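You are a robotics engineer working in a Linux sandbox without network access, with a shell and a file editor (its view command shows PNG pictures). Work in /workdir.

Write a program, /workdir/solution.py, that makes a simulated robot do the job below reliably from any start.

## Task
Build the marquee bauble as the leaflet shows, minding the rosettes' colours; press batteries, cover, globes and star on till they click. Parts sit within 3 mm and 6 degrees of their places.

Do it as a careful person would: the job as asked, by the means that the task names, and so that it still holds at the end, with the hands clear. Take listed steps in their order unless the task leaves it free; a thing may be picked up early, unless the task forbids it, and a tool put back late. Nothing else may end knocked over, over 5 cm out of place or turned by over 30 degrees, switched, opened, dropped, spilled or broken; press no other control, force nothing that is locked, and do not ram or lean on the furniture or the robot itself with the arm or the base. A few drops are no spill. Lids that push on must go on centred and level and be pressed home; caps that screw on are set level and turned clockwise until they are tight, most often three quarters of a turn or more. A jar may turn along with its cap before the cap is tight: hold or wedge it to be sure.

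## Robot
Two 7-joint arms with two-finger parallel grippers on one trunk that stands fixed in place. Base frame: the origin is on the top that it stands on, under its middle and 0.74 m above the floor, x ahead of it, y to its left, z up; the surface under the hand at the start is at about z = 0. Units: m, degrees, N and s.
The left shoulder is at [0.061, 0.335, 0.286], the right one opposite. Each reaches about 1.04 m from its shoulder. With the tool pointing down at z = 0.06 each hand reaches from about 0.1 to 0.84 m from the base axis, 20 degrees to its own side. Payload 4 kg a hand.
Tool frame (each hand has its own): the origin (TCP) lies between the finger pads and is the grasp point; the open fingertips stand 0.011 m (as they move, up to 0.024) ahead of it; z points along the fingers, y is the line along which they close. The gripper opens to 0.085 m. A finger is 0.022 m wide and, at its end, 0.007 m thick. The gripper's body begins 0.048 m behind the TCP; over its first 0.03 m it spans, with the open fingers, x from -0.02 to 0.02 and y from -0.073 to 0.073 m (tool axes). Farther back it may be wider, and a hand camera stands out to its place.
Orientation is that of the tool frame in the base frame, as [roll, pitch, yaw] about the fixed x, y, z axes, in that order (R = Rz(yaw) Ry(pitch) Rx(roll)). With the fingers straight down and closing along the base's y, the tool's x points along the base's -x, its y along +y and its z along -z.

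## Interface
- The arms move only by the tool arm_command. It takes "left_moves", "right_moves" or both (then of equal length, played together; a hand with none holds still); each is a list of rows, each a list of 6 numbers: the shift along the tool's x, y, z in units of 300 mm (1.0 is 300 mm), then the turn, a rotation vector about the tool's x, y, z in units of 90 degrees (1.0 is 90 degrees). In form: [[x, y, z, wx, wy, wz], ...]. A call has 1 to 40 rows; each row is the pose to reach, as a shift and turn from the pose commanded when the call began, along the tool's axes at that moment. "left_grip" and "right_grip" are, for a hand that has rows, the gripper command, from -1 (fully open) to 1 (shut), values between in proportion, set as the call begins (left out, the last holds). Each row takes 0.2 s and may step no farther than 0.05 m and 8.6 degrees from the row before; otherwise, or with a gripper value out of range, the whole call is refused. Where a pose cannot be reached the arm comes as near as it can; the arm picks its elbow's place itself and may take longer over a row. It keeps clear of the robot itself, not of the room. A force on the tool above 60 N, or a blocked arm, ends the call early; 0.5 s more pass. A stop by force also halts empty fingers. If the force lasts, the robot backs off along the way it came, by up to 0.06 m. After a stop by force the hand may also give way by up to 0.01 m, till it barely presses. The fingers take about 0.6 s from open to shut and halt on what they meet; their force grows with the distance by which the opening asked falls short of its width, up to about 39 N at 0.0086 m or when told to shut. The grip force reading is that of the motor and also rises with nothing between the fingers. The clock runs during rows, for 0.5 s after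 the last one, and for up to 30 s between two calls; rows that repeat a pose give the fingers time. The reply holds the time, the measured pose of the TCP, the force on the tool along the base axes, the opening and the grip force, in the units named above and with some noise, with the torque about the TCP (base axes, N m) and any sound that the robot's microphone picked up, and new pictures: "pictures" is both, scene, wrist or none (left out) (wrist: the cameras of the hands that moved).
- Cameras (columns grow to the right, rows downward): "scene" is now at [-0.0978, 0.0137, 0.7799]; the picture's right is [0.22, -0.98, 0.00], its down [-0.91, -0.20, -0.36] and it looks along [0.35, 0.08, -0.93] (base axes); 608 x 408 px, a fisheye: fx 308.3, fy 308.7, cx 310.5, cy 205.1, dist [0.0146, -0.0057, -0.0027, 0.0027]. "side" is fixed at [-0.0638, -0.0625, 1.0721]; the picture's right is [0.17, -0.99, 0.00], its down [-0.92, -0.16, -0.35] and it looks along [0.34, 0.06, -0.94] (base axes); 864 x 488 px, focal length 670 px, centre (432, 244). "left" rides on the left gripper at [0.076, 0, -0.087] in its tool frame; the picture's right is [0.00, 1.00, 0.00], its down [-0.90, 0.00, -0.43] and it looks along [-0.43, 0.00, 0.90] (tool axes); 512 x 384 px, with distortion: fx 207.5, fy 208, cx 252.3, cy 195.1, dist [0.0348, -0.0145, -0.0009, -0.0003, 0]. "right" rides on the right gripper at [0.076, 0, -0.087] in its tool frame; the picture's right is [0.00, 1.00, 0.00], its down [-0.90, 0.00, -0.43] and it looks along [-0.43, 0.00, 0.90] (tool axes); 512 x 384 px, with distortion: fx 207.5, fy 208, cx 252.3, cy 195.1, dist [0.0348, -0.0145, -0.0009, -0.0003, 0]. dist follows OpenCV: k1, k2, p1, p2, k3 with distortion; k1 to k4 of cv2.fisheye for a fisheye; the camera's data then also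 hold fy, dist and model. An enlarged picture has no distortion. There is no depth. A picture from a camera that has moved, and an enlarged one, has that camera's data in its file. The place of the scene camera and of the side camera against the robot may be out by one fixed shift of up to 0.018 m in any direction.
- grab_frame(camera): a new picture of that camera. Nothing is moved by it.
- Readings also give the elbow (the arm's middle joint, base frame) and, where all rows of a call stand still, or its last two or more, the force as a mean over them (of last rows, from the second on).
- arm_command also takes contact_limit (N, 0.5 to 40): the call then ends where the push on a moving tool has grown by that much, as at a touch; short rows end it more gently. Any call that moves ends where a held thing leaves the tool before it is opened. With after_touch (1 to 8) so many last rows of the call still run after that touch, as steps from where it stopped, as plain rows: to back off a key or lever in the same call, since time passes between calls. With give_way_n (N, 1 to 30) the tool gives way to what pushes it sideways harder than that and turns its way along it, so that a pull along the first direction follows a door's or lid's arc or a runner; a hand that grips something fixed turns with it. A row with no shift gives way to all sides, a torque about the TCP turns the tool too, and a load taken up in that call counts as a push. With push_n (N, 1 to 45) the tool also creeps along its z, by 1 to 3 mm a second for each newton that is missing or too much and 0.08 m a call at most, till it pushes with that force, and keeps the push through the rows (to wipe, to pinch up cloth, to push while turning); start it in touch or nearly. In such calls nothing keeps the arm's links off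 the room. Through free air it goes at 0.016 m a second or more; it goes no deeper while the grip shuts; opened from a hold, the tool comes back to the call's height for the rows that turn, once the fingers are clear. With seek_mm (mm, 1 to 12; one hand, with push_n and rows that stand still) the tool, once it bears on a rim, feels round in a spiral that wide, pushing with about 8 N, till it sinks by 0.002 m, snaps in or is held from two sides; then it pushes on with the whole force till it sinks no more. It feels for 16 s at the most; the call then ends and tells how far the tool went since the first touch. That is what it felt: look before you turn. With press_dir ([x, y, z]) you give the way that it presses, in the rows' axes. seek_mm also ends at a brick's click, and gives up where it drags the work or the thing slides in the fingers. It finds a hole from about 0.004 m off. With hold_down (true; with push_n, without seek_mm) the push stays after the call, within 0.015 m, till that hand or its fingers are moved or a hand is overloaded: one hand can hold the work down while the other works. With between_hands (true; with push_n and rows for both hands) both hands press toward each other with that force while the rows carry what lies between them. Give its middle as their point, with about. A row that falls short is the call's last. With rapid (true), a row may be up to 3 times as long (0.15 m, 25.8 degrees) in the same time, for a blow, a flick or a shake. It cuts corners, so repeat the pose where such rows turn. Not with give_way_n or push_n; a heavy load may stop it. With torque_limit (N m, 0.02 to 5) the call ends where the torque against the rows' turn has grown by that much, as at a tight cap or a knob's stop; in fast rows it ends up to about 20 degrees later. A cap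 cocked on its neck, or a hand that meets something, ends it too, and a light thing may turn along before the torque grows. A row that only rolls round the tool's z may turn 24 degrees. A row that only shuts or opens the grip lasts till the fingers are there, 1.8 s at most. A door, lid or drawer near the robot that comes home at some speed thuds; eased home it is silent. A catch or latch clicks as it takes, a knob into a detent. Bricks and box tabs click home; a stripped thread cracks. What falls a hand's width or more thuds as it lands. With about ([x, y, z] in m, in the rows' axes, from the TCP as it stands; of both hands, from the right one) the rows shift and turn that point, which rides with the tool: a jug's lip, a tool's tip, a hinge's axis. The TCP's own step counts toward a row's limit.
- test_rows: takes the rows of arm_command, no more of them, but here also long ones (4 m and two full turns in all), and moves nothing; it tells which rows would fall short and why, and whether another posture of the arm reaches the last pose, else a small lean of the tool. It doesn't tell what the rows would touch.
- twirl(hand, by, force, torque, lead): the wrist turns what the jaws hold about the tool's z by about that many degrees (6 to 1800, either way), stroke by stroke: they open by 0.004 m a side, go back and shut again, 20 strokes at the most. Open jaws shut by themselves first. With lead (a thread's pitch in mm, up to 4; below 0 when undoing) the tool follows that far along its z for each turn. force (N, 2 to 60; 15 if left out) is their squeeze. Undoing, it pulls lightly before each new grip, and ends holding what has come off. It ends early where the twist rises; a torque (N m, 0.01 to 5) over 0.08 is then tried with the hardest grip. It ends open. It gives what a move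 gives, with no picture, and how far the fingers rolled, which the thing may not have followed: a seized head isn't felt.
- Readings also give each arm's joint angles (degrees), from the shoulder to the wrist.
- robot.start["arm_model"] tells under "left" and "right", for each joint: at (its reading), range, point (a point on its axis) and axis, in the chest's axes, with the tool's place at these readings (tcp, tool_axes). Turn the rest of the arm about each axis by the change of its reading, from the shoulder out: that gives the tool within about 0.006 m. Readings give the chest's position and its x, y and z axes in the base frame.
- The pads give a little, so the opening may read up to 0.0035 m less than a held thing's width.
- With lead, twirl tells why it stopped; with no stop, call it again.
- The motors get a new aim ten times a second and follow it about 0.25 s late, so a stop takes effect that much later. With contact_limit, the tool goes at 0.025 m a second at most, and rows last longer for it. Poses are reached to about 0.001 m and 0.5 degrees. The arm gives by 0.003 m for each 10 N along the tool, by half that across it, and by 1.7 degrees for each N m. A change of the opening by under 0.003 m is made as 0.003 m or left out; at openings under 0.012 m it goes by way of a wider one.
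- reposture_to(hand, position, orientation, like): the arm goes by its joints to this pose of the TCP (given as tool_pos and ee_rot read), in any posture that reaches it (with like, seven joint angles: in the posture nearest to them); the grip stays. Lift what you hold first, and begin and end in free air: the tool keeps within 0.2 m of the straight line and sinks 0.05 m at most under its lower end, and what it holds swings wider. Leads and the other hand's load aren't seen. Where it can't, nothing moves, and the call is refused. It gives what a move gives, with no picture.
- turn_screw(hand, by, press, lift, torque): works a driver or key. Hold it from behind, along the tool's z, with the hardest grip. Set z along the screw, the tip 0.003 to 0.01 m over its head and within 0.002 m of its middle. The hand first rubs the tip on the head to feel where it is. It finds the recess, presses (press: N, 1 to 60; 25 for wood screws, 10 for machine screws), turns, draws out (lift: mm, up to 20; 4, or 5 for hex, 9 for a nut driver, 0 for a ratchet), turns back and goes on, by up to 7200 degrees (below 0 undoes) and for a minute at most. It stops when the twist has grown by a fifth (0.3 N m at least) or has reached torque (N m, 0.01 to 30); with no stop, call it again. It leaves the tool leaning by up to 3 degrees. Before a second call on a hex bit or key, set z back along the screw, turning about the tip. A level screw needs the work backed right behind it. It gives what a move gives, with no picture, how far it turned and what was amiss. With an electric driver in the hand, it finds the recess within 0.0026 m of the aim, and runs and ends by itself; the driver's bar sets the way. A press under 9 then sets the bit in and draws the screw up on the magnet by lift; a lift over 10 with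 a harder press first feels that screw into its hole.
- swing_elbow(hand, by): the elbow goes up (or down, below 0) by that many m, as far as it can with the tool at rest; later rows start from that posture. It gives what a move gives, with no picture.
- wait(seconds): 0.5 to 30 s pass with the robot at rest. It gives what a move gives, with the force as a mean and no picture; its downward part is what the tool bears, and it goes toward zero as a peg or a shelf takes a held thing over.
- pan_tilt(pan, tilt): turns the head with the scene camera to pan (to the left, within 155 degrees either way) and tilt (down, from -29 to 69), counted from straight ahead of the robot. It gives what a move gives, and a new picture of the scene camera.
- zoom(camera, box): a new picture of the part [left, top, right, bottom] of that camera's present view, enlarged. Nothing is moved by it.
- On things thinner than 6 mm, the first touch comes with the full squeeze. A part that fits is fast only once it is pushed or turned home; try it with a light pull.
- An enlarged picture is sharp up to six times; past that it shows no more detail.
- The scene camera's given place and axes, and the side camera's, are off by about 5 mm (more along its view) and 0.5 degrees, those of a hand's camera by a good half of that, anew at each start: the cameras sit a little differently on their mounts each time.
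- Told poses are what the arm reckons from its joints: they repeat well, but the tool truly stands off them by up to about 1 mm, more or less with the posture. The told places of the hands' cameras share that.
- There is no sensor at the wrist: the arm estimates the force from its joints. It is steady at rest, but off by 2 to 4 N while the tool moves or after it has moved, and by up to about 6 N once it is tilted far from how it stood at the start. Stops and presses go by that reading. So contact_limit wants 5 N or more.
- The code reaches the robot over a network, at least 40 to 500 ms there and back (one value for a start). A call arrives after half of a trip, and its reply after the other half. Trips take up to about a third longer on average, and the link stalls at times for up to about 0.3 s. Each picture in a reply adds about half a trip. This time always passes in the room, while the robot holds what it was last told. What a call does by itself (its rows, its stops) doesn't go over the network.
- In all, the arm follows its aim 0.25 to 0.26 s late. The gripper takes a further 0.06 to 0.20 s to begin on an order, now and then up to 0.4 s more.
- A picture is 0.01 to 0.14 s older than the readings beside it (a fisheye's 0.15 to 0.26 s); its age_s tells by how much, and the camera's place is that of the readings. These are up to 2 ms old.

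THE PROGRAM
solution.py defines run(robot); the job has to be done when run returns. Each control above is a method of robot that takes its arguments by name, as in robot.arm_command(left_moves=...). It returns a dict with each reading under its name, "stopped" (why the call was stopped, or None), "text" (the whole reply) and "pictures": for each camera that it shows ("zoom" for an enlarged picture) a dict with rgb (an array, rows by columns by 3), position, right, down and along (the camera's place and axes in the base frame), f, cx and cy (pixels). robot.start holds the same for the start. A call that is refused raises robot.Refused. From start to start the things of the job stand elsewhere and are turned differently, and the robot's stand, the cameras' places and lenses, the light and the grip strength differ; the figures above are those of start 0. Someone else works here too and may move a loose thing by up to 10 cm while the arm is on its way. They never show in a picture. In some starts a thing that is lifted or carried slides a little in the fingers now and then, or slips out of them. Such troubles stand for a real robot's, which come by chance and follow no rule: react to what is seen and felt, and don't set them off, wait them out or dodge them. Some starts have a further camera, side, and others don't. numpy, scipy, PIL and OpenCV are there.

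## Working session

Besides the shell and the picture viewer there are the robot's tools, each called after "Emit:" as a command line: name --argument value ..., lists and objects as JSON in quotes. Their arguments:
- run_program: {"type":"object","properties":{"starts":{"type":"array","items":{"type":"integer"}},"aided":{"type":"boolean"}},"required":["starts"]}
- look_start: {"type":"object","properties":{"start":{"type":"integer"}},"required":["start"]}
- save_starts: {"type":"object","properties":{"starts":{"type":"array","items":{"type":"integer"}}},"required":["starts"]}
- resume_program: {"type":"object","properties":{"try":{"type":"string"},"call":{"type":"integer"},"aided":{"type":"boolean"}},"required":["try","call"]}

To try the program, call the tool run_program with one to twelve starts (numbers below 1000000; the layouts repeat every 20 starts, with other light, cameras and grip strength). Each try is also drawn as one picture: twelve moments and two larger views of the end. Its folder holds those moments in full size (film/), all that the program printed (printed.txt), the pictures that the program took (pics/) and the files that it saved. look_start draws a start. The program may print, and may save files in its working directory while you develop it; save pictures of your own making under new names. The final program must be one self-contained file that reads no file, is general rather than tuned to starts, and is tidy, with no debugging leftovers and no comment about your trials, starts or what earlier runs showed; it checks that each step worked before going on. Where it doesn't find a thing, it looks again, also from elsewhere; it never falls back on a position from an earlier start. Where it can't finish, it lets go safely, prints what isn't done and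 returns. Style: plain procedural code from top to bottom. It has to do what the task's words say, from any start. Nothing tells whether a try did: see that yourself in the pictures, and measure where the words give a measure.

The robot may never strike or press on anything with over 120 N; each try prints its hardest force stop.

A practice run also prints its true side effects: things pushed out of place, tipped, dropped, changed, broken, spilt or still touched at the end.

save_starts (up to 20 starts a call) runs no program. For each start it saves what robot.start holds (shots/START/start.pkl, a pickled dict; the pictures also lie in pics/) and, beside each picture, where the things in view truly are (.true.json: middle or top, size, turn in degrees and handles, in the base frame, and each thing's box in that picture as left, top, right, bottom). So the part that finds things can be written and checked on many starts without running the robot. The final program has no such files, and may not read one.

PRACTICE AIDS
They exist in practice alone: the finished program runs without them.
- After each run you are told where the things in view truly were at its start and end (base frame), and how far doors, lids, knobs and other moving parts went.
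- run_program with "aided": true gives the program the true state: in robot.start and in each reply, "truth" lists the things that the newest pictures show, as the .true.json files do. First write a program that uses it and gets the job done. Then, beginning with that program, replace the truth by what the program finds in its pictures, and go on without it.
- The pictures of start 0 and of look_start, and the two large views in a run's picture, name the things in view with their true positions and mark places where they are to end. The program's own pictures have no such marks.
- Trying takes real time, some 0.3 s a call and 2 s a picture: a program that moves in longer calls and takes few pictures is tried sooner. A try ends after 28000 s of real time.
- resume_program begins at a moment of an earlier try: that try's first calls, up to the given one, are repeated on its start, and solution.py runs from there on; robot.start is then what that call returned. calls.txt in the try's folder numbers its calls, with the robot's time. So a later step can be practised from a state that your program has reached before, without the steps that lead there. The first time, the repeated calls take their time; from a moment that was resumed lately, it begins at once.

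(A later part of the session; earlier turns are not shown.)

Emit:
run_program --starts '[0,2]' --aided true

```text
start 0: the program ran to its end; ended at 34 s after 18 calls; force stops 0; side effects: none; picture: runs/010_start0/film.png
truly, at the start (base frame, m): plaid insert middle [0.44, 0.363, 0.019], turned -140.0 degrees; paper rosette middle [0.477, -0.19, 0.016], turned -90.0 degrees; paper rosette middle [0.402, -0.265, 0.016], turned -90.0 degrees; paper rosette middle [0.477, -0.34, 0.016], turned -90.0 degrees; paper rosette middle [0.402, -0.34, 0.016], turned -90.0 degrees; paper rosette middle [0.477, -0.265, 0.016], turned -90.0 degrees; paper rosette middle [0.402, -0.19, 0.016], turned -90.0 degrees; light globe middle [0.368, -0.142, 0.019], turned 1.0 degrees; light globe middle [0.435, -0.438, 0.013], turned -112.0 degrees; light globe middle [0.252, -0.144, 0.019], turned -176.0 degrees; light globe middle [0.311, -0.408, 0.019], turned 171.0 degrees; light globe middle [0.302, -0.343, 0.019], turned -144.0 degrees; light globe middle [0.316, -0.195, 0.019], turned -78.0 degrees; glitter star middle [0.136, 0.206, 0.007], turned -148.0 degrees; battery middle [0.273, 0.32, 0.013], turned -90.0 degrees; battery middle [0.273, 0.23, 0.013], turned -90.0 degrees
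truly, at the end (base frame, m): plaid insert middle [0.44, 0.363, 0.019], turned -140.0 degrees; paper rosette middle [0.477, -0.19, 0.016], turned -90.0 degrees; paper rosette middle [0.402, -0.265, 0.016], turned -90.0 degrees; paper rosette middle [0.477, -0.34, 0.016], turned -90.0 degrees; paper rosette middle [0.402, -0.34, 0.016], turned -90.0 degrees; paper rosette middle [0.477, -0.265, 0.016], turned -90.0 degrees; paper rosette middle [0.402, -0.19, 0.016], turned -90.0 degrees; light globe middle [0.368, -0.142, 0.019], turned 1.0 degrees; light globe middle [0.435, -0.438, 0.013], turned -112.0 degrees; light globe middle [0.252, -0.144, 0.019], turned -176.0 degrees; light globe middle [0.311, -0.408, 0.019], turned 171.0 degrees; light globe middle [0.302, -0.343, 0.019], turned -144.0 degrees; light globe middle [0.316, -0.195, 0.019], turned -78.0 degrees; glitter star middle [0.136, 0.206, 0.007], turned -148.0 degrees; battery middle [0.273, 0.32, 0.013], turned -90.0 degrees; battery middle [0.273, 0.23, 0.013], turned -90.0 degrees
Not done: battery, battery, cover, insert, gold rosette, green rosette, red rosette, gold rosette, green rosette, red rosette, globe, globe, globe, globe, globe, globe, star
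t=34 calls=18 pics=8 cpu=6

start 2: the program ran to its end; ended at 1423 s after 1185 calls; force stops 0; side effects: none; picture: runs/010_start2/film.png
truly, at the start (base frame, m): plaid insert middle [0.407, 0.211, 0.023], turned -90.0 degrees; paper rosette middle [0.477, -0.29, 0.016], turned -90.0 degrees; paper rosette middle [0.402, -0.365, 0.016], turned -90.0 degrees; paper rosette middle [0.477, -0.44, 0.016], turned -90.0 degrees; paper rosette middle [0.402, -0.44, 0.016], turned -90.0 degrees; paper rosette middle [0.477, -0.365, 0.016], turned -90.0 degrees; paper rosette middle [0.402, -0.29, 0.016], turned -90.0 degrees; light globe middle [0.252, -0.274, 0.019], turned -174.0 degrees; light globe middle [0.275, -0.399, 0.019], turned 3.0 degrees; light globe middle [0.415, -0.509, 0.019], turned 22.0 degrees; light globe middle [0.24, -0.327, 0.019], turned 68.0 degrees; light globe middle [0.31, -0.532, 0.012], turned -97.0 degrees; light globe middle [0.249, -0.471, 0.019], turned 142.0 degrees; glitter star middle [0.147, 0.132, 0.007], turned 96.0 degrees; battery middle [0.273, 0.22, 0.013], turned -90.0 degrees; battery middle [0.273, 0.13, 0.013], turned -90.0 degrees
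truly, at the end (base frame, m): plaid insert middle [0.346, -0.114, 0.029], turned -90.0 degrees; paper rosette middle [0.347, -0.175, 0.024], turned -131.0 degrees; paper rosette middle [0.399, -0.146, 0.024], turned -51.0 degrees; paper rosette middle [0.296, -0.143, 0.024], turned -47.0 degrees; paper rosette middle [0.347, -0.054, 0.024], turned -31.0 degrees; paper rosette middle [0.296, -0.083, 0.024], turned -32.0 degrees; paper rosette middle [0.399, -0.085, 0.024], turned -59.0 degrees; light globe middle [0.399, -0.145, 0.043], turned -123.0 degrees; light globe middle [0.346, -0.174, 0.043], turned 51.0 degrees; light globe middle [0.429, -0.529, 0.012], turned -68.0 degrees; light globe middle [0.484, -0.03, 0.022], turned -117.0 degrees; light globe middle [0.31, -0.532, 0.012], turned -97.0 degrees; light globe middle [0.399, -0.085, 0.043], turned -64.0 degrees; glitter star middle [0.147, 0.132, 0.007], turned 96.0 degrees; battery middle [0.487, -0.116, 0.023], turned 89.0 degrees; battery middle [0.461, -0.116, 0.023], turned 89.0 degrees
Not done: globe, globe, globe, star
t=1423 calls=1185 pics=175 cpu=107
```

```bash
cd /workdir; cat runs/010_start0/log.txt; cut -c1-170 runs/010_start2/log.txt | head -120
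```

```text
[12 t19] calibrate right -> True [350.7 -14.7  -0.8]y-0.5l[0.1 0. ] [ 1.5  1.3 -4.2 -0.2 -0.1  0.3] 
[15 t27] calibrate left -> False [350.7 -14.7  -0.8]y-0.5l[0.1 0. ] None 
[17 t29] calibrate left -> False [350.7 -14.7  -0.8]y-0.5l[0.1 0. ] None 
[13 t22] calibrate right -> True [ 351.  -114.2   -0.8]y0.1l[0. 0.] [-1.  -1.7  0.1 -0.1 -0.2  0. ] 
[20 t36] calibrate left -> True [ 351.6 -114.3    2.2]y-0.3l[-0.1 -0. ] [-2.7  0.9  1.5  0.1 -0.   0.2] 
[20 t36] survey 
[20 t36] build_in battery [139.5   0.   29.5]y-90.0l[0. 0.]
[20 t36]  pick_up battery [271.3 130.3  11.2]y84.6l[-2.  12.9] False
[20 t36]   plan_grasp  -> None  
[20 t36]  pick_up  -> False  
[20 t36]  pick_up battery [269.8 220.   13. ]y95.4l[  0.8 -10.3] False
[22 t56]   plan_grasp  -> (right,[269.8 219.9  33.5]y95.4l[ 0.  -0.3],0.0283)  
[24 t60]   refit  -> ([271.8 220.5  13.8]y90.3l[ 9.1 -6.1],0.931) (pic24) 
[24 t60]   inspect  -> ([271.8 220.5  13.8]y90.3l[ 9.1 -6.1],pic24)  
[26 t65]   plan_grasp  -> (left,[271.8 218.3  34.2]y-89.7l[ 0.  -6.3],0.0283)  
[29 t69]   refit  -> ([272.2 220.9  14.1]y89.6l[21.2 -2.1],0.81) (pic24,pic29) 
[30 t69]   plan_grasp  -> (left,[272.2 220.1  34.6]y-90.4l[-0.  -2.1],0.0283)  
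[32 t72]   home_in  -> True err [-0.  -0.1  0.1] 0.3 
[33 t74]   feel  -> False at [271.5 220.1  34.9]y-90.6l[ 0.2 -2.2] F[-1.3 -0.7  0.1] o28.7 q7 132 
[34 t75]   set_grip  -> None ask 5.3 o14.3 f27.8 
[36 t78]  pick_up  -> True  
[36 t78]  set_in battery [139.5   0.   29.5]y-90.0l[0. 0.]
[40 t84]   sight_seat  -> [ 352.3 -113.3    2.3]y-0.3l[-0.1 -0. ] q0.93 pic[40] 
[43 t87]   sight_held  -> True q1.00 pic[43] in [ 0.5 -0.1 20.4] now [ 491.4 -113.5   45.4]y-91.3l[-21.2  -0.6] 
[46 t91]   home_in  -> True err [ 0.   0.  -0.1] 0.2 
[47 t93]   feel  -> True at [ 492.  -114.7   50.3]y90.3l[-0.1  1.2] F[-0.8  1.2 -1.6] o14.3 q7 -98 
[48 t94]   set_grip  -> None ask 19.3 o19.2 f0.3 
[49 t96]   press left [ 491.9 -114.6   37. ]
[51 t98]    set_grip  -> None ask 0.0 o0.0 f26.3 
[55 t102]    home_in  -> True err [0.2 0.6 0.1] 0.3 
[56 t104]    feel  -> True at [ 492.1 -114.2   59.1]y90.2l[-0.2 -0. ] F[-1.   0.   0.9] o0.0 q7 -99 
[57 t104]      ~ {'push_n': 12} [ 493.7 -114.3   58. ] F [-2.7  0.9 11.4] None 
[58 t106]      ~ {'push_n': 20} [ 493.8 -114.5   53.8] F [-4.8  3.4 19.9] heard: snap 
[60 t110]   press  -> True  
[61 t111]  set_in  -> True  
[61 t111] build_in  -> True  
[61 t111] build_in battery [114.1   0.   29.5]y-90.0l[0. 0.]
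[61 t111]  pick_up battery [ 289.2 -680.5   15.9]y173.1l[-14.8  -1.1] False
[64 t117]   plan_grasp  -> (right,[ 284.1 -679.9   35.7]y-6.9l[-14.5   1.7],0.0283)  
[66 t120]   refit  -> ([ 295.8 -685.8   21.3]y170.3l[ 2.2 -0.2],0.394) (pic66) 
[66 t120]   inspect  -> None  
[67 t120]   refit  -> ([ 216.9 -611.1   42.4]y87.5l[-1.1 11. ],0.826) (pic67) 
[67 t120]   refit  -> ([ 214.9 -627.5   40.5]y80.0l[-10.2 -15.8],0.669) (pic67) 
[67 t120]   refit  -> ([ 339.5 -717.4   34.4]y-7.8l[18.4 10.9],0.422) (pic67) 
[67 t120]   inspect  -> ([ 216.9 -611.1   42.4]y87.5l[-1.1 11. ],pic67)  
[68 t120]   plan_grasp  -> (right,[ 217.1 -607.2   62.5]y-92.5l[ 0.5 10.9],0.0283)  
[71 t126]   refit  -> ([ 215.  -608.5   34.4]y84.2l[-1.6  0.7],0.588) (pic67,pic71) 
[72 t126]   refit  -> ([ 208.8 -612.8   57.5]y84.3l[-10.1  -8.8],0.775) (pic72) 
[72 t126]   refit  -> ([ 208.1 -620.7   56.1]y85.1l[-3.7 -3. ],0.743) (pic72) 
[72 t126]   refit  -> ([ 207.6 -626.2   55.5]y85.1l[-11.8  -4.6],0.651) (pic72) 
[72 t126]   inspect  -> ([ 208.8 -612.8   57.5]y84.3l[-10.1  -8.8],pic72)  
[73 t126]   plan_grasp  -> (right,[ 208.5 -616.2   77.7]y-95.7l[-1.  -9.8],0.0283)  
[75 t131]   refit  -> ([ 208.6 -610.3   52. ]y81.7l[-18.9 -21.8],0.371) (pic72,pic75) 
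[76 t131]   refit  -> ([ 204.9 -632.2   54.9]y84.8l[-0.6 -8.9],0.804) (pic76) 
[76 t131]   refit  -> ([ 204.9 -632.8   56.7]y85.0l[21.2 -5. ],0.792) (pic76) 
[76 t131]   inspect  -> ([ 204.9 -632.2   54.9]y84.8l[-0.6 -8.9],pic76)  
[77 t131]   plan_grasp  -> (right,[ 204.6 -635.4   75.1]y-95.2l[-0.8 -8.9],0.0283)  
[79 t134]   refit  -> ([ 204.4 -634.3   52.1]y84.0l[ 4.1 -5.1],0.603) (pic76,pic79) 
[80 t134]   refit  -> ([ 204.  -634.6   52.6]y84.8l[ 2.  -3.4],0.831) (pic80) 
[80 t134]   refit  -> ([ 203.9 -635.1   53.7]y84.9l[17.7 -2. ],0.815) (pic80) 
[80 t134]   refit  -> ([ 203.9 -635.2   53.8]y84.9l[-12.3   0.7],0.832) (pic80) 
[80 t134]   inspect  -> ([ 204.  -634.6   52.6]y84.8l[ 2.  -3.4],pic80)  
[81 t134]   plan_grasp  -> (right,[ 203.8 -635.7   73.1]y-95.2l[-0.3 -3.2],0.0283)  
[83 t138]   refit  -> ([ 203.9 -635.9   55.2]y85.0l[18.7 -3. ],0.732) (pic80,pic83) 
[84 t138]   refit  -> ([ 204.2 -633.2   56.4]y84.8l[ 0.6 -9.3],0.807) (pic84) 
[84 t138]   refit  -> ([ 204.2 -633.1   56.3]y84.8l[ 0.4 -8.7],0.795) (pic84) 
[84 t138]   inspect  -> ([ 204.2 -633.2   56.4]y84.8l[ 0.6 -9.3],pic84)  
[85 t138]   plan_grasp  -> (right,[ 203.9 -636.4   76.6]y-95.2l[-0.8 -9.2],0.0283)  
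[87 t142]   refit  -> ([ 203.9 -636.5   55.7]y85.0l[ 8.8 -0.2],0.725) (pic84,pic87) 
[87 t142]  pick_up  -> False  
[87 t142]  survey 
[92 t147]  pick_up battery [271.7 130.3  10.5]y84.9l[ 4.9 11.6] False
[92 t147]   plan_grasp  -> None  
[92 t147]  pick_up  -> False  
[92 t147]  pick_up battery [ 288.3 -678.1   18.6]y173.9l[-15.6   2.8] False
[93 t147]   plan_grasp  -> (right,[ 282.7 -677.5   38.3]y-6.1l[-15.7   1.7],0.0283)  
[95 t153]   refit  -> ([ 295.5 -685.8   22.2]y170.3l[ 3.  -1.3],0.395) (pic95) 
[95 t153]   inspect  -> None  
[96 t153]   refit  -> ([ 216.3 -613.3   45. ]y82.8l[-3.  -6.3],0.833) (pic96) 
[96 t153]   refit  -> ([ 214.3 -627.    42.4]y80.7l[-11.  -15.2],0.671) (pic96) 
[96 t153]   refit  -> ([ 339.5 -717.5   32.7]y-7.6l[16.1 15.3],0.445) (pic96) 
[96 t153]   inspect  -> ([ 216.3 -613.3   45. ]y82.8l[-3.  -6.3],pic96)  
[97 t153]   plan_grasp  -> (right,[ 216.  -615.7   65.4]y82.8l[-0.8 -6.6],0.0283)  
[100 t160]   refit  -> ([ 214.6 -609.    37. ]y85.4l[-1.5  3.7],0.576) (pic96,pic100) 
[101 t160]   refit  -> ([ 209.4 -598.5   55.6]y85.4l[-3.7  1.3],0.75) (pic101) 
[101 t160]   refit  -> ([ 210.4 -588.4   58.5]y84.4l[ 1.6 -6.6],0.767) (pic101) 
[101 t160]   refit  -> ([ 220.2 -649.1   20.5]y137.3l[ 17.7 -12.4],0.493) (pic101) 
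[101 t160]   inspect  -> ([ 209.4 -598.5   55.6]y85.4l[-3.7  1.3],pic101)  
[102 t160]   plan_grasp  -> (right,[ 209.4 -598.2   76.1]y85.4l[0.1 1. ],0.0283)  
[104 t164]   refit  -> ([ 207.1 -606.9   39.5]y85.8l[4.1 4.2],0.354) (pic101,pic104) 
[105 t164]   refit  -> ([ 207.6 -588.    56.2]y85.3l[2.2 1.1],0.725) (pic105) 
[105 t164]   refit  -> ([ 208.4 -579.6   55.9]y84.9l[1.8 3.1],0.728) (pic105) 
[105 t164]   refit  -> ([ 279.5 -668.8   32.7]y172.3l[-15.8   0.5],0.552) (pic105) 
[105 t164]   inspect  -> ([ 207.6 -588.    56.2]y85.3l[2.2 1.1],pic105)  
[106 t164]   plan_grasp  -> (right,[ 207.7 -587.6   76.7]y85.3l[0.1 1.3],0.0283)  
[108 t169]   refit  -> ([ 207.6 -587.4   56.2]y85.6l[1.8 2.6],0.719) (pic105,pic108) 
[109 t169]   plan_grasp  -> (right,[ 207.6 -586.5   76.7]y85.6l[0.2 2.7],0.0283)  
[114 t176]   home_in  -> True err [-0.8 -0.1  0.6] 0.5 
[115 t178]   feel  -> False at [ 206.4 -586.6   77.1]y85.6l[-0.1  2.3] F[-0.7 -2.4  1.2] o28.7 q7 76 
[116 t179]   set_grip  -> None ask 5.3 o5.6 f0.0 
[117 t180]   set_grip  -> None ask 28.3 o28.7 f0.1 
[119 t182]   plan_grasp  -> (right,[ 207.6 -586.5   76.7]y85.6l[0.2 2.7],0.0283)  
[121 t183]   refit  -> ([ 207.1 -584.1   58.3]y85.3l[-5.6 -4. ],0.723) (pic121) 
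[122 t183]   plan_grasp  -> (right,[ 207.  -585.7   78.8]y85.3l[-0.4 -4.5],0.0283)  
[126 t189]   home_in  -> True err [-0.1 -0.  -0.3] 0.2 
[127 t191]   feel  -> False at [ 206.9 -586.2   78.4]y85.3l[-0.6 -4.4] F[0.1 0.  1.8] o28.7 q7 86 
[128 t192]   set_grip  -> None ask 5.3 o5.6 f0.2 
[129 t193]   set_grip  -> None ask 28.3 o28.3 f0.0 
[131 t195]   plan_grasp  -> (right,[ 207.  -585.7   78.8]y85.3l[-0.4 -4.5],0.0283)  
[133 t196]   refit  -> ([ 206.9 -584.8   60.8]y85.1l[-4.9  1.2],0.724) (pic133) 
[134 t196]   plan_grasp  -> (right,[ 206.9 -584.5   81.3]y85.1l[0.1 0.8],0.0283)  
[136 t199]   home_in  -> True err [-0.  -0.2  0.1] 0.3 
[137 t201]   feel  -> False at [ 207.  -584.9   81.7]y85.2l[-0.   1.1] F[ 0.4 -2.7  1.8] o28.3 q7 79 
[138 t203]   set_grip  -> None ask 5.3 o5.3 f0.1 
[139 t204]   set_grip  -> None ask 28.3 o28.0 f0.1 
[140 t205]  pick_up  -> False  
[140 t205]  pick_up battery [ 224.1 -651.3   15.6]y143.1l[-3.   3.3] False
[141 t205]   plan_grasp  -> (right,[ 222.9 -650.3   36. ]y-36.9l[-3.5  2.6],0.0283)  
[143 t208]   refit  -> ([ 212.5 -613.5   55.2]y84.5l[-14.4  -1.8],0.777) (pic143) 
[143 t208]   refit  -> ([ 211.5 -624.    54.4]y84.7l[ 0.  -3.9],0.687) (pic143) 
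[143 t208]   refit  -> ([ 220.3 -649.2   15.8]y152.4l[-4.6  1.1],0.384) (pic143) 
[143 t208]   inspect  -> ([ 212.5 -613.5   55.2]y84.5l[-14.4  -1.8],pic143)  
[144 t208]   plan_grasp  -> (right,[ 212.4 -614.7   75.6]y-95.5l[-0.3 -3.2],0.0283)  
```

View /workdir/runs/010_start2/film.png

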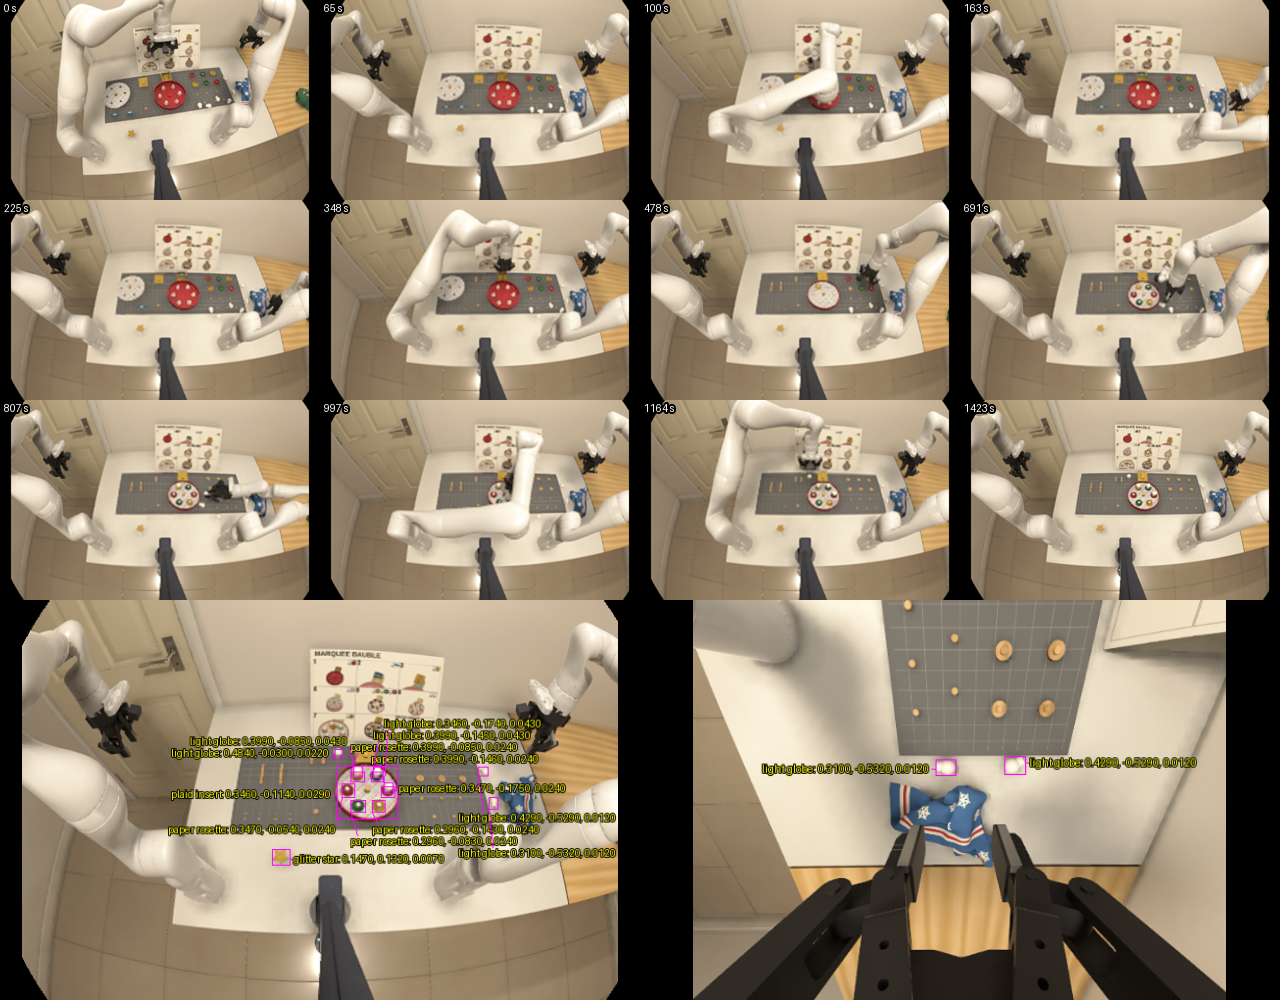

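```bash
cd /workdir && cut -c1-150 runs/010_start2/log.txt | awk -F'[][ ]' '$2>225 && $2<470' | grep -v "refit\|inspect\|home_in" | head -130
```

```text
[227 t304]   feel  -> True at [ 467.4 -115.7   51.7]y90.2l[-0.3  0.9] F[-0.2 -0.2  0.2] o14.0 q7 -100 
[228 t305]   set_grip  -> None ask 19.3 o19.6 f0.1 
[229 t306]   press left [ 467.5 -113.8   37.7]
[231 t309]    set_grip  -> None ask 0.0 o0.0 f28.8 
[236 t315]    feel  -> True at [ 467.2 -114.4   58.7]y90.2l[-0.3 -0. ] F[-1.5  0.1  1.3] o0.0 q7 -101 
[237 t315]      ~ {'push_n': 12} [ 468.1 -114.9   54.4] F [-2.5  1.3  6.5] heard: snap 
[239 t319]   press  -> True  
[240 t320]  set_in  -> True  
[240 t320] build_in  -> True  
[240 t320] build_in cover [126.8   0.   35.5]y0.0l[0. 0.]
[240 t320]  pick_up cover [453.4  33.7  36.9]y0.6l[-0.3 -0. ] False
[241 t320]   plan_grasp  -> (left,[453.2  33.7  63.4]y0.6l[-0.3 -0. ],0.0281)  
[244 t323]   plan_grasp  -> (left,[471.1  32.9  47. ]y-0.3l[-0.   0.2],0.0281)  
[247 t325]   plan_grasp  -> (left,[472.4  33.   44.2]y-0.2l[ 1.6 -0.3],0.0281)  
[253 t334]   feel  -> False at [472.3  33.1  44.6]y0.2l[ 1.5 -0.4] F[-1.8 -0.7 -0.4] o28.0 q7 -26 
[254 t335]   set_grip  -> None ask 5.1 o14.0 f25.4 
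[256 t338]  pick_up  -> True  
[256 t338]  set_in cover [126.8   0.   35.5]y0.0l[0. 0.]
[259 t340]   sight_seat  -> [ 352.6 -114.1    2.3]y-0.3l[-0.1 -0. ] q0.95 pic[259] 
[262 t343]   sight_held  -> True q0.81 pic[262] in [-1.1 -0.4 27.7] now [ 478.7 -113.5   47.9]y-0.3l[-2.4 -0.3] 
[267 t350]   feel  -> True at [ 481.3 -115.8   65.6]y0.3l[1.8 0.4] F[-1.3  1.4  1.5] o14.0 q7 -39 
[268 t351]   set_grip  -> None ask 19.1 o19.2 f0.1 
[269 t352]   press left [ 479.3 -115.6   47.9]
[271 t354]    set_grip  -> None ask 0.0 o0.0 f28.5 
[276 t360]    feel  -> True at [ 479.2 -116.2   71.5]y0.3l[0.1 0. ] F[-0.2  1.2  1.5] o0.0 q7 -40 
[277 t360]      ~ {'push_n': 12} [ 479.5 -116.5   71.3] F [-3.3  3.4 12.7] None 
[278 t362]      ~ {'push_n': 20} [ 479.6 -116.7   71.1] F [-5.7  5.8 20.4] None 
[279 t363]      ~ {'push_n': 28} [ 479.4 -116.8   70. ] F [-9.3  7.7 29.2] heard: snap 
[281 t368]   press  -> True  
[281 t368]  set_in  -> True  
[281 t368] build_in  -> True  
[281 t368] build_in insert [ 0.  0. 21.]y0.0l[0. 0.]
[281 t368]  pick_up insert [403.4 210.6  14.6]y0.4l[-0.4  4.9] False
[282 t368]   plan_grasp  -> (left,[403.2 213.   42.4]y0.4l[-0.4  4.9],0.0316)  
[285 t370]   plan_grasp  -> (left,[406.9 213.6  46.3]y-30.2l[0.  5.4],0.0316)  
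[289 t374]   plan_grasp  -> (left,[407.1 213.5  46.1]y-60.2l[0.1 5.4],0.0316)  
[292 t377]   plan_grasp  -> (left,[407.  213.5  46.1]y-90.2l[0.1 5.4],0.0316)  
[296 t380]   plan_grasp  -> (left,[406.8 213.4  46. ]y-105.2l[0.1 5.4],0.0316)  
[299 t382]   plan_grasp  -> (left,[406.8 213.5  45.9]y-120.2l[0.1 5.4],0.0316)  
[301 t384]  pick_up  -> False  
[301 t384]  survey 
[305 t387]  pick_up insert [403.6 210.7  14.6]y0.4l[-0.5  4.9] False
[306 t387]   plan_grasp  -> (left,[403.3 213.1  42.4]y-164.6l[-0.5  4.9],0.0316)  
[309 t392]   plan_grasp  -> (left,[406.7 214.2  46.1]y-165.2l[0.3 5.5],0.0316)  
[312 t394]   plan_grasp  -> (left,[406.7 213.9  46.1]y-165.2l[0.2 5.4],0.0316)  
[318 t402]   feel  -> False at [406.1 214.2  46. ]y-165.0l[0.7 5.1] F[ 0.5  0.5 -0.5] o31.8 q7 133 
[319 t403]   set_grip  -> None ask 8.6 o17.5 f31.0 
[321 t406]  pick_up  -> True  
[321 t406]  set_in insert [ 0.  0. 21.]y0.0l[0. 0.]
[326 t411]   sight_held  -> True q0.94 pic[326] in [-0.5  0.6 28.4] now [ 351.  -113.6   46.3]y-0.3l[-0.1 -0.4] 
[331 t418]   feel  -> False at [ 351.7 -114.8   51.5]y-165.0l[ 0.4 -0.4] F[-1.  -1.6  3.9] o17.5 q7 93 
[332 t419]   set_grip  -> None ask 22.6 o22.4 f0.0 
[334 t422]  set_in  -> True  
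[334 t422] build_in  -> True  
[334 t422] build_in gold rosette [52.  30.  23.5]y0.0l[0. 0.]
[334 t422]  pick_up gold rosette [ 388.7 -279.7   35.2]y1.3l[-0.8  1.1] False
[336 t426]   plan_grasp  -> (right,[ 388.5 -279.3   54.2]y121.3l[-0.8  1.1],0.054)  
[340 t429]   plan_grasp  -> (right,[ 400.9 -291.2   36.9]y120.0l[-0.5 -5.5],0.054)  
[343 t431]   plan_grasp  -> (right,[ 401.2 -289.8   35.1]y135.2l[-0.4 -1.1],0.054)  
[346 t433]   plan_grasp  -> (right,[ 400.6 -289.7   32.9]y1.0l[-2.6  0.1],0.054)  
[350 t438]   plan_grasp  -> (right,[ 401.6 -289.9   32.7]y-45.3l[ 0.9 -1.1],0.054)  
[354 t441]   plan_grasp  -> (right,[ 401.6 -289.8   33.3]y-46.6l[-0.2 -1.5],0.054)  
[360 t449]   feel  -> False at [ 401.4 -289.9   33.6]y-46.6l[-0.1 -1.5] F[-0.6 -0.3 -0.1] o53.9 q7 -72 
[361 t451]   set_grip  -> None ask 37.0 o38.8 f17.7 
[363 t454]  pick_up  -> True  
[363 t454]  set_in gold rosette [52.  30.  23.5]y0.0l[0. 0.]
[366 t456]   sight_seat  -> [ 353.  -114.2    2.2]y-0.3l[-0.1 -0. ] q1.00 pic[366] 
[369 t459]   sight_held  -> True q0.75 pic[369] in [-0.1 -0.5 20. ] now [405.3 -84.3  45.5]y30.5l[-2.8  0.4] 
[374 t466]   feel  -> False at [405.  -85.   44.4]y-15.8l[ 2.4 -0.5] F[-1.7  0.   2.8] o38.8 q7 -74 
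[375 t467]   set_grip  -> None ask 45.0 o45.1 f0.0 
[377 t469]  set_in  -> True  
[377 t469] build_in  -> True  
[377 t469] build_in green rosette [ 52.  -30.   23.5]y0.0l[0. 0.]
[377 t469]  pick_up green rosette [ 405.4 -364.2   10.1]y-25.0l[1.4 0.1] False
[378 t469]   plan_grasp  -> (right,[ 405.9 -364.2   31.1]y-55.0l[1.4 0.1],0.054)  
[381 t472]   plan_grasp  -> (right,[ 402.1 -364.8   33. ]y-60.0l[ 1.  -1.3],0.054)  
[384 t474]   plan_grasp  -> (right,[ 401.3 -364.3   33. ]y-43.4l[-1.1  0.3],0.054)  
[387 t476]   plan_grasp  -> (right,[ 401.3 -364.4   33.3]y-55.9l[-0.8  0. ],0.054)  
[390 t478]   plan_grasp  -> (right,[ 401.1 -364.5   33.6]y-55.0l[-1.7 -0. ],0.054)  
[396 t486]   feel  -> False at [ 400.4 -365.2   33.4]y-55.1l[-1.7  0.2] F[-1.2  0.7  0.7] o53.9 q7 -69 
[397 t488]   set_grip  -> None ask 37.0 o39.5 f17.3 
[399 t490]  pick_up  -> True  
[399 t490]  set_in green rosette [ 52.  -30.   23.5]y0.0l[0. 0.]
[402 t493]   sight_seat  -> [ 353.  -114.4    2.2]y-0.3l[-0.1 -0. ] q1.00 pic[402] 
[405 t496]   sight_held  -> True q0.72 pic[405] in [-0.3  0.1 19.7] now [ 404.7 -144.8   45.6]y44.4l[ 1.7 -0.2] 
[410 t503]   feel  -> False at [ 404.4 -144.5   44.3]y-14.9l[-1.7  0.1] F[-0.5  0.1  1.5] o39.5 q7 -74 
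[411 t504]   set_grip  -> None ask 45.0 o44.8 f0.1 
[413 t507]  set_in  -> True  
[413 t507] build_in  -> True  
[413 t507] build_in red rosette [  0.  -60.   23.5]y0.0l[0. 0.]
[413 t507]  pick_up red rosette [ 471.  -283.9   22. ]y-3.8l[-0.7  1.1] False
[414 t507]   plan_grasp  -> (right,[ 470.8 -283.6   41. ]y-33.8l[-0.7  1.1],0.054)  
[417 t508]   plan_grasp  -> (right,[ 476.4 -288.8   33.8]y-32.4l[0.1 0.1],0.054)  
[420 t511]   plan_grasp  -> (right,[ 477.3 -288.9   34.6]y-34.0l[2.8 0.2],0.054)  
[423 t516]   feel  -> False at [ 478.  -288.9   34.8]y-34.0l[2.8 0.3] F[-1.8 -0.2  1.3] o53.9 q7 -61 
[424 t517]   set_grip  -> None ask 37.0 o39.9 f17.6 
[426 t520]  pick_up  -> True  
[426 t520]  set_in red rosette [  0.  -60.   23.5]y0.0l[0. 0.]
[429 t522]   sight_seat  -> [ 352.8 -114.7    2.2]y-0.3l[-0.1 -0. ] q1.00 pic[429] 
[432 t525]   sight_held  -> True q0.76 pic[432] in [-0.4  0.7 22. ] now [ 351.7 -175.5   46.1]y-45.1l[-0.6  2.6] 
[437 t532]   feel  -> False at [ 353.4 -176.    46.4]y-75.6l[ 0.5 -2.4] F[0.  0.6 1.3] o39.9 q7 -83 
[438 t533]   set_grip  -> None ask 45.0 o45.1 f0.0 
[440 t535]  set_in  -> True  
[440 t535] build_in  -> True  
[440 t535] build_in gold rosette [-52.  -30.   23.5]y0.0l[0. 0.]
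[440 t535]  pick_up gold rosette [ 463.  -424.6   34.4]y2.3l[-1.5  1.4] False
[441 t535]   plan_grasp  -> (right,[ 462.5 -424.1   53.4]y-87.7l[-1.5  1.4],0.054)  
[444 t537]   plan_grasp  -> (right,[ 476.2 -439.    36.2]y-61.3l[-0.6  0.6],0.054)  
[447 t540]   plan_grasp  -> (right,[ 476.1 -440.    33.5]y-30.9l[-1.6 -1.8],0.054)  
[451 t543]   plan_grasp  -> (right,[ 476.6 -439.7   33.4]y0.4l[-0.2 -0.7],0.054)  
[455 t546]   plan_grasp  -> (right,[ 476.9 -439.3   33.7]y15.6l[-0.1  0.5],0.054)  
[458 t548]   plan_grasp  -> (right,[ 477.  -439.7   33.1]y28.4l[ 0.7 -0.9],0.054)  
[460 t550]  pick_up  -> False  
[460 t550]  survey 
[464 t553]  pick_up gold rosette [ 462.9 -424.5   34.7]y2.2l[-1.4  1.7] False
[465 t553]   plan_grasp  -> (right,[ 462.4 -423.9   53.7]y122.2l[-1.4  1.7],0.054)  
[468 t557]   plan_grasp  -> (right,[ 476.  -440.1   36.9]y104.5l[-0.1 -3.4],0.054)  
```

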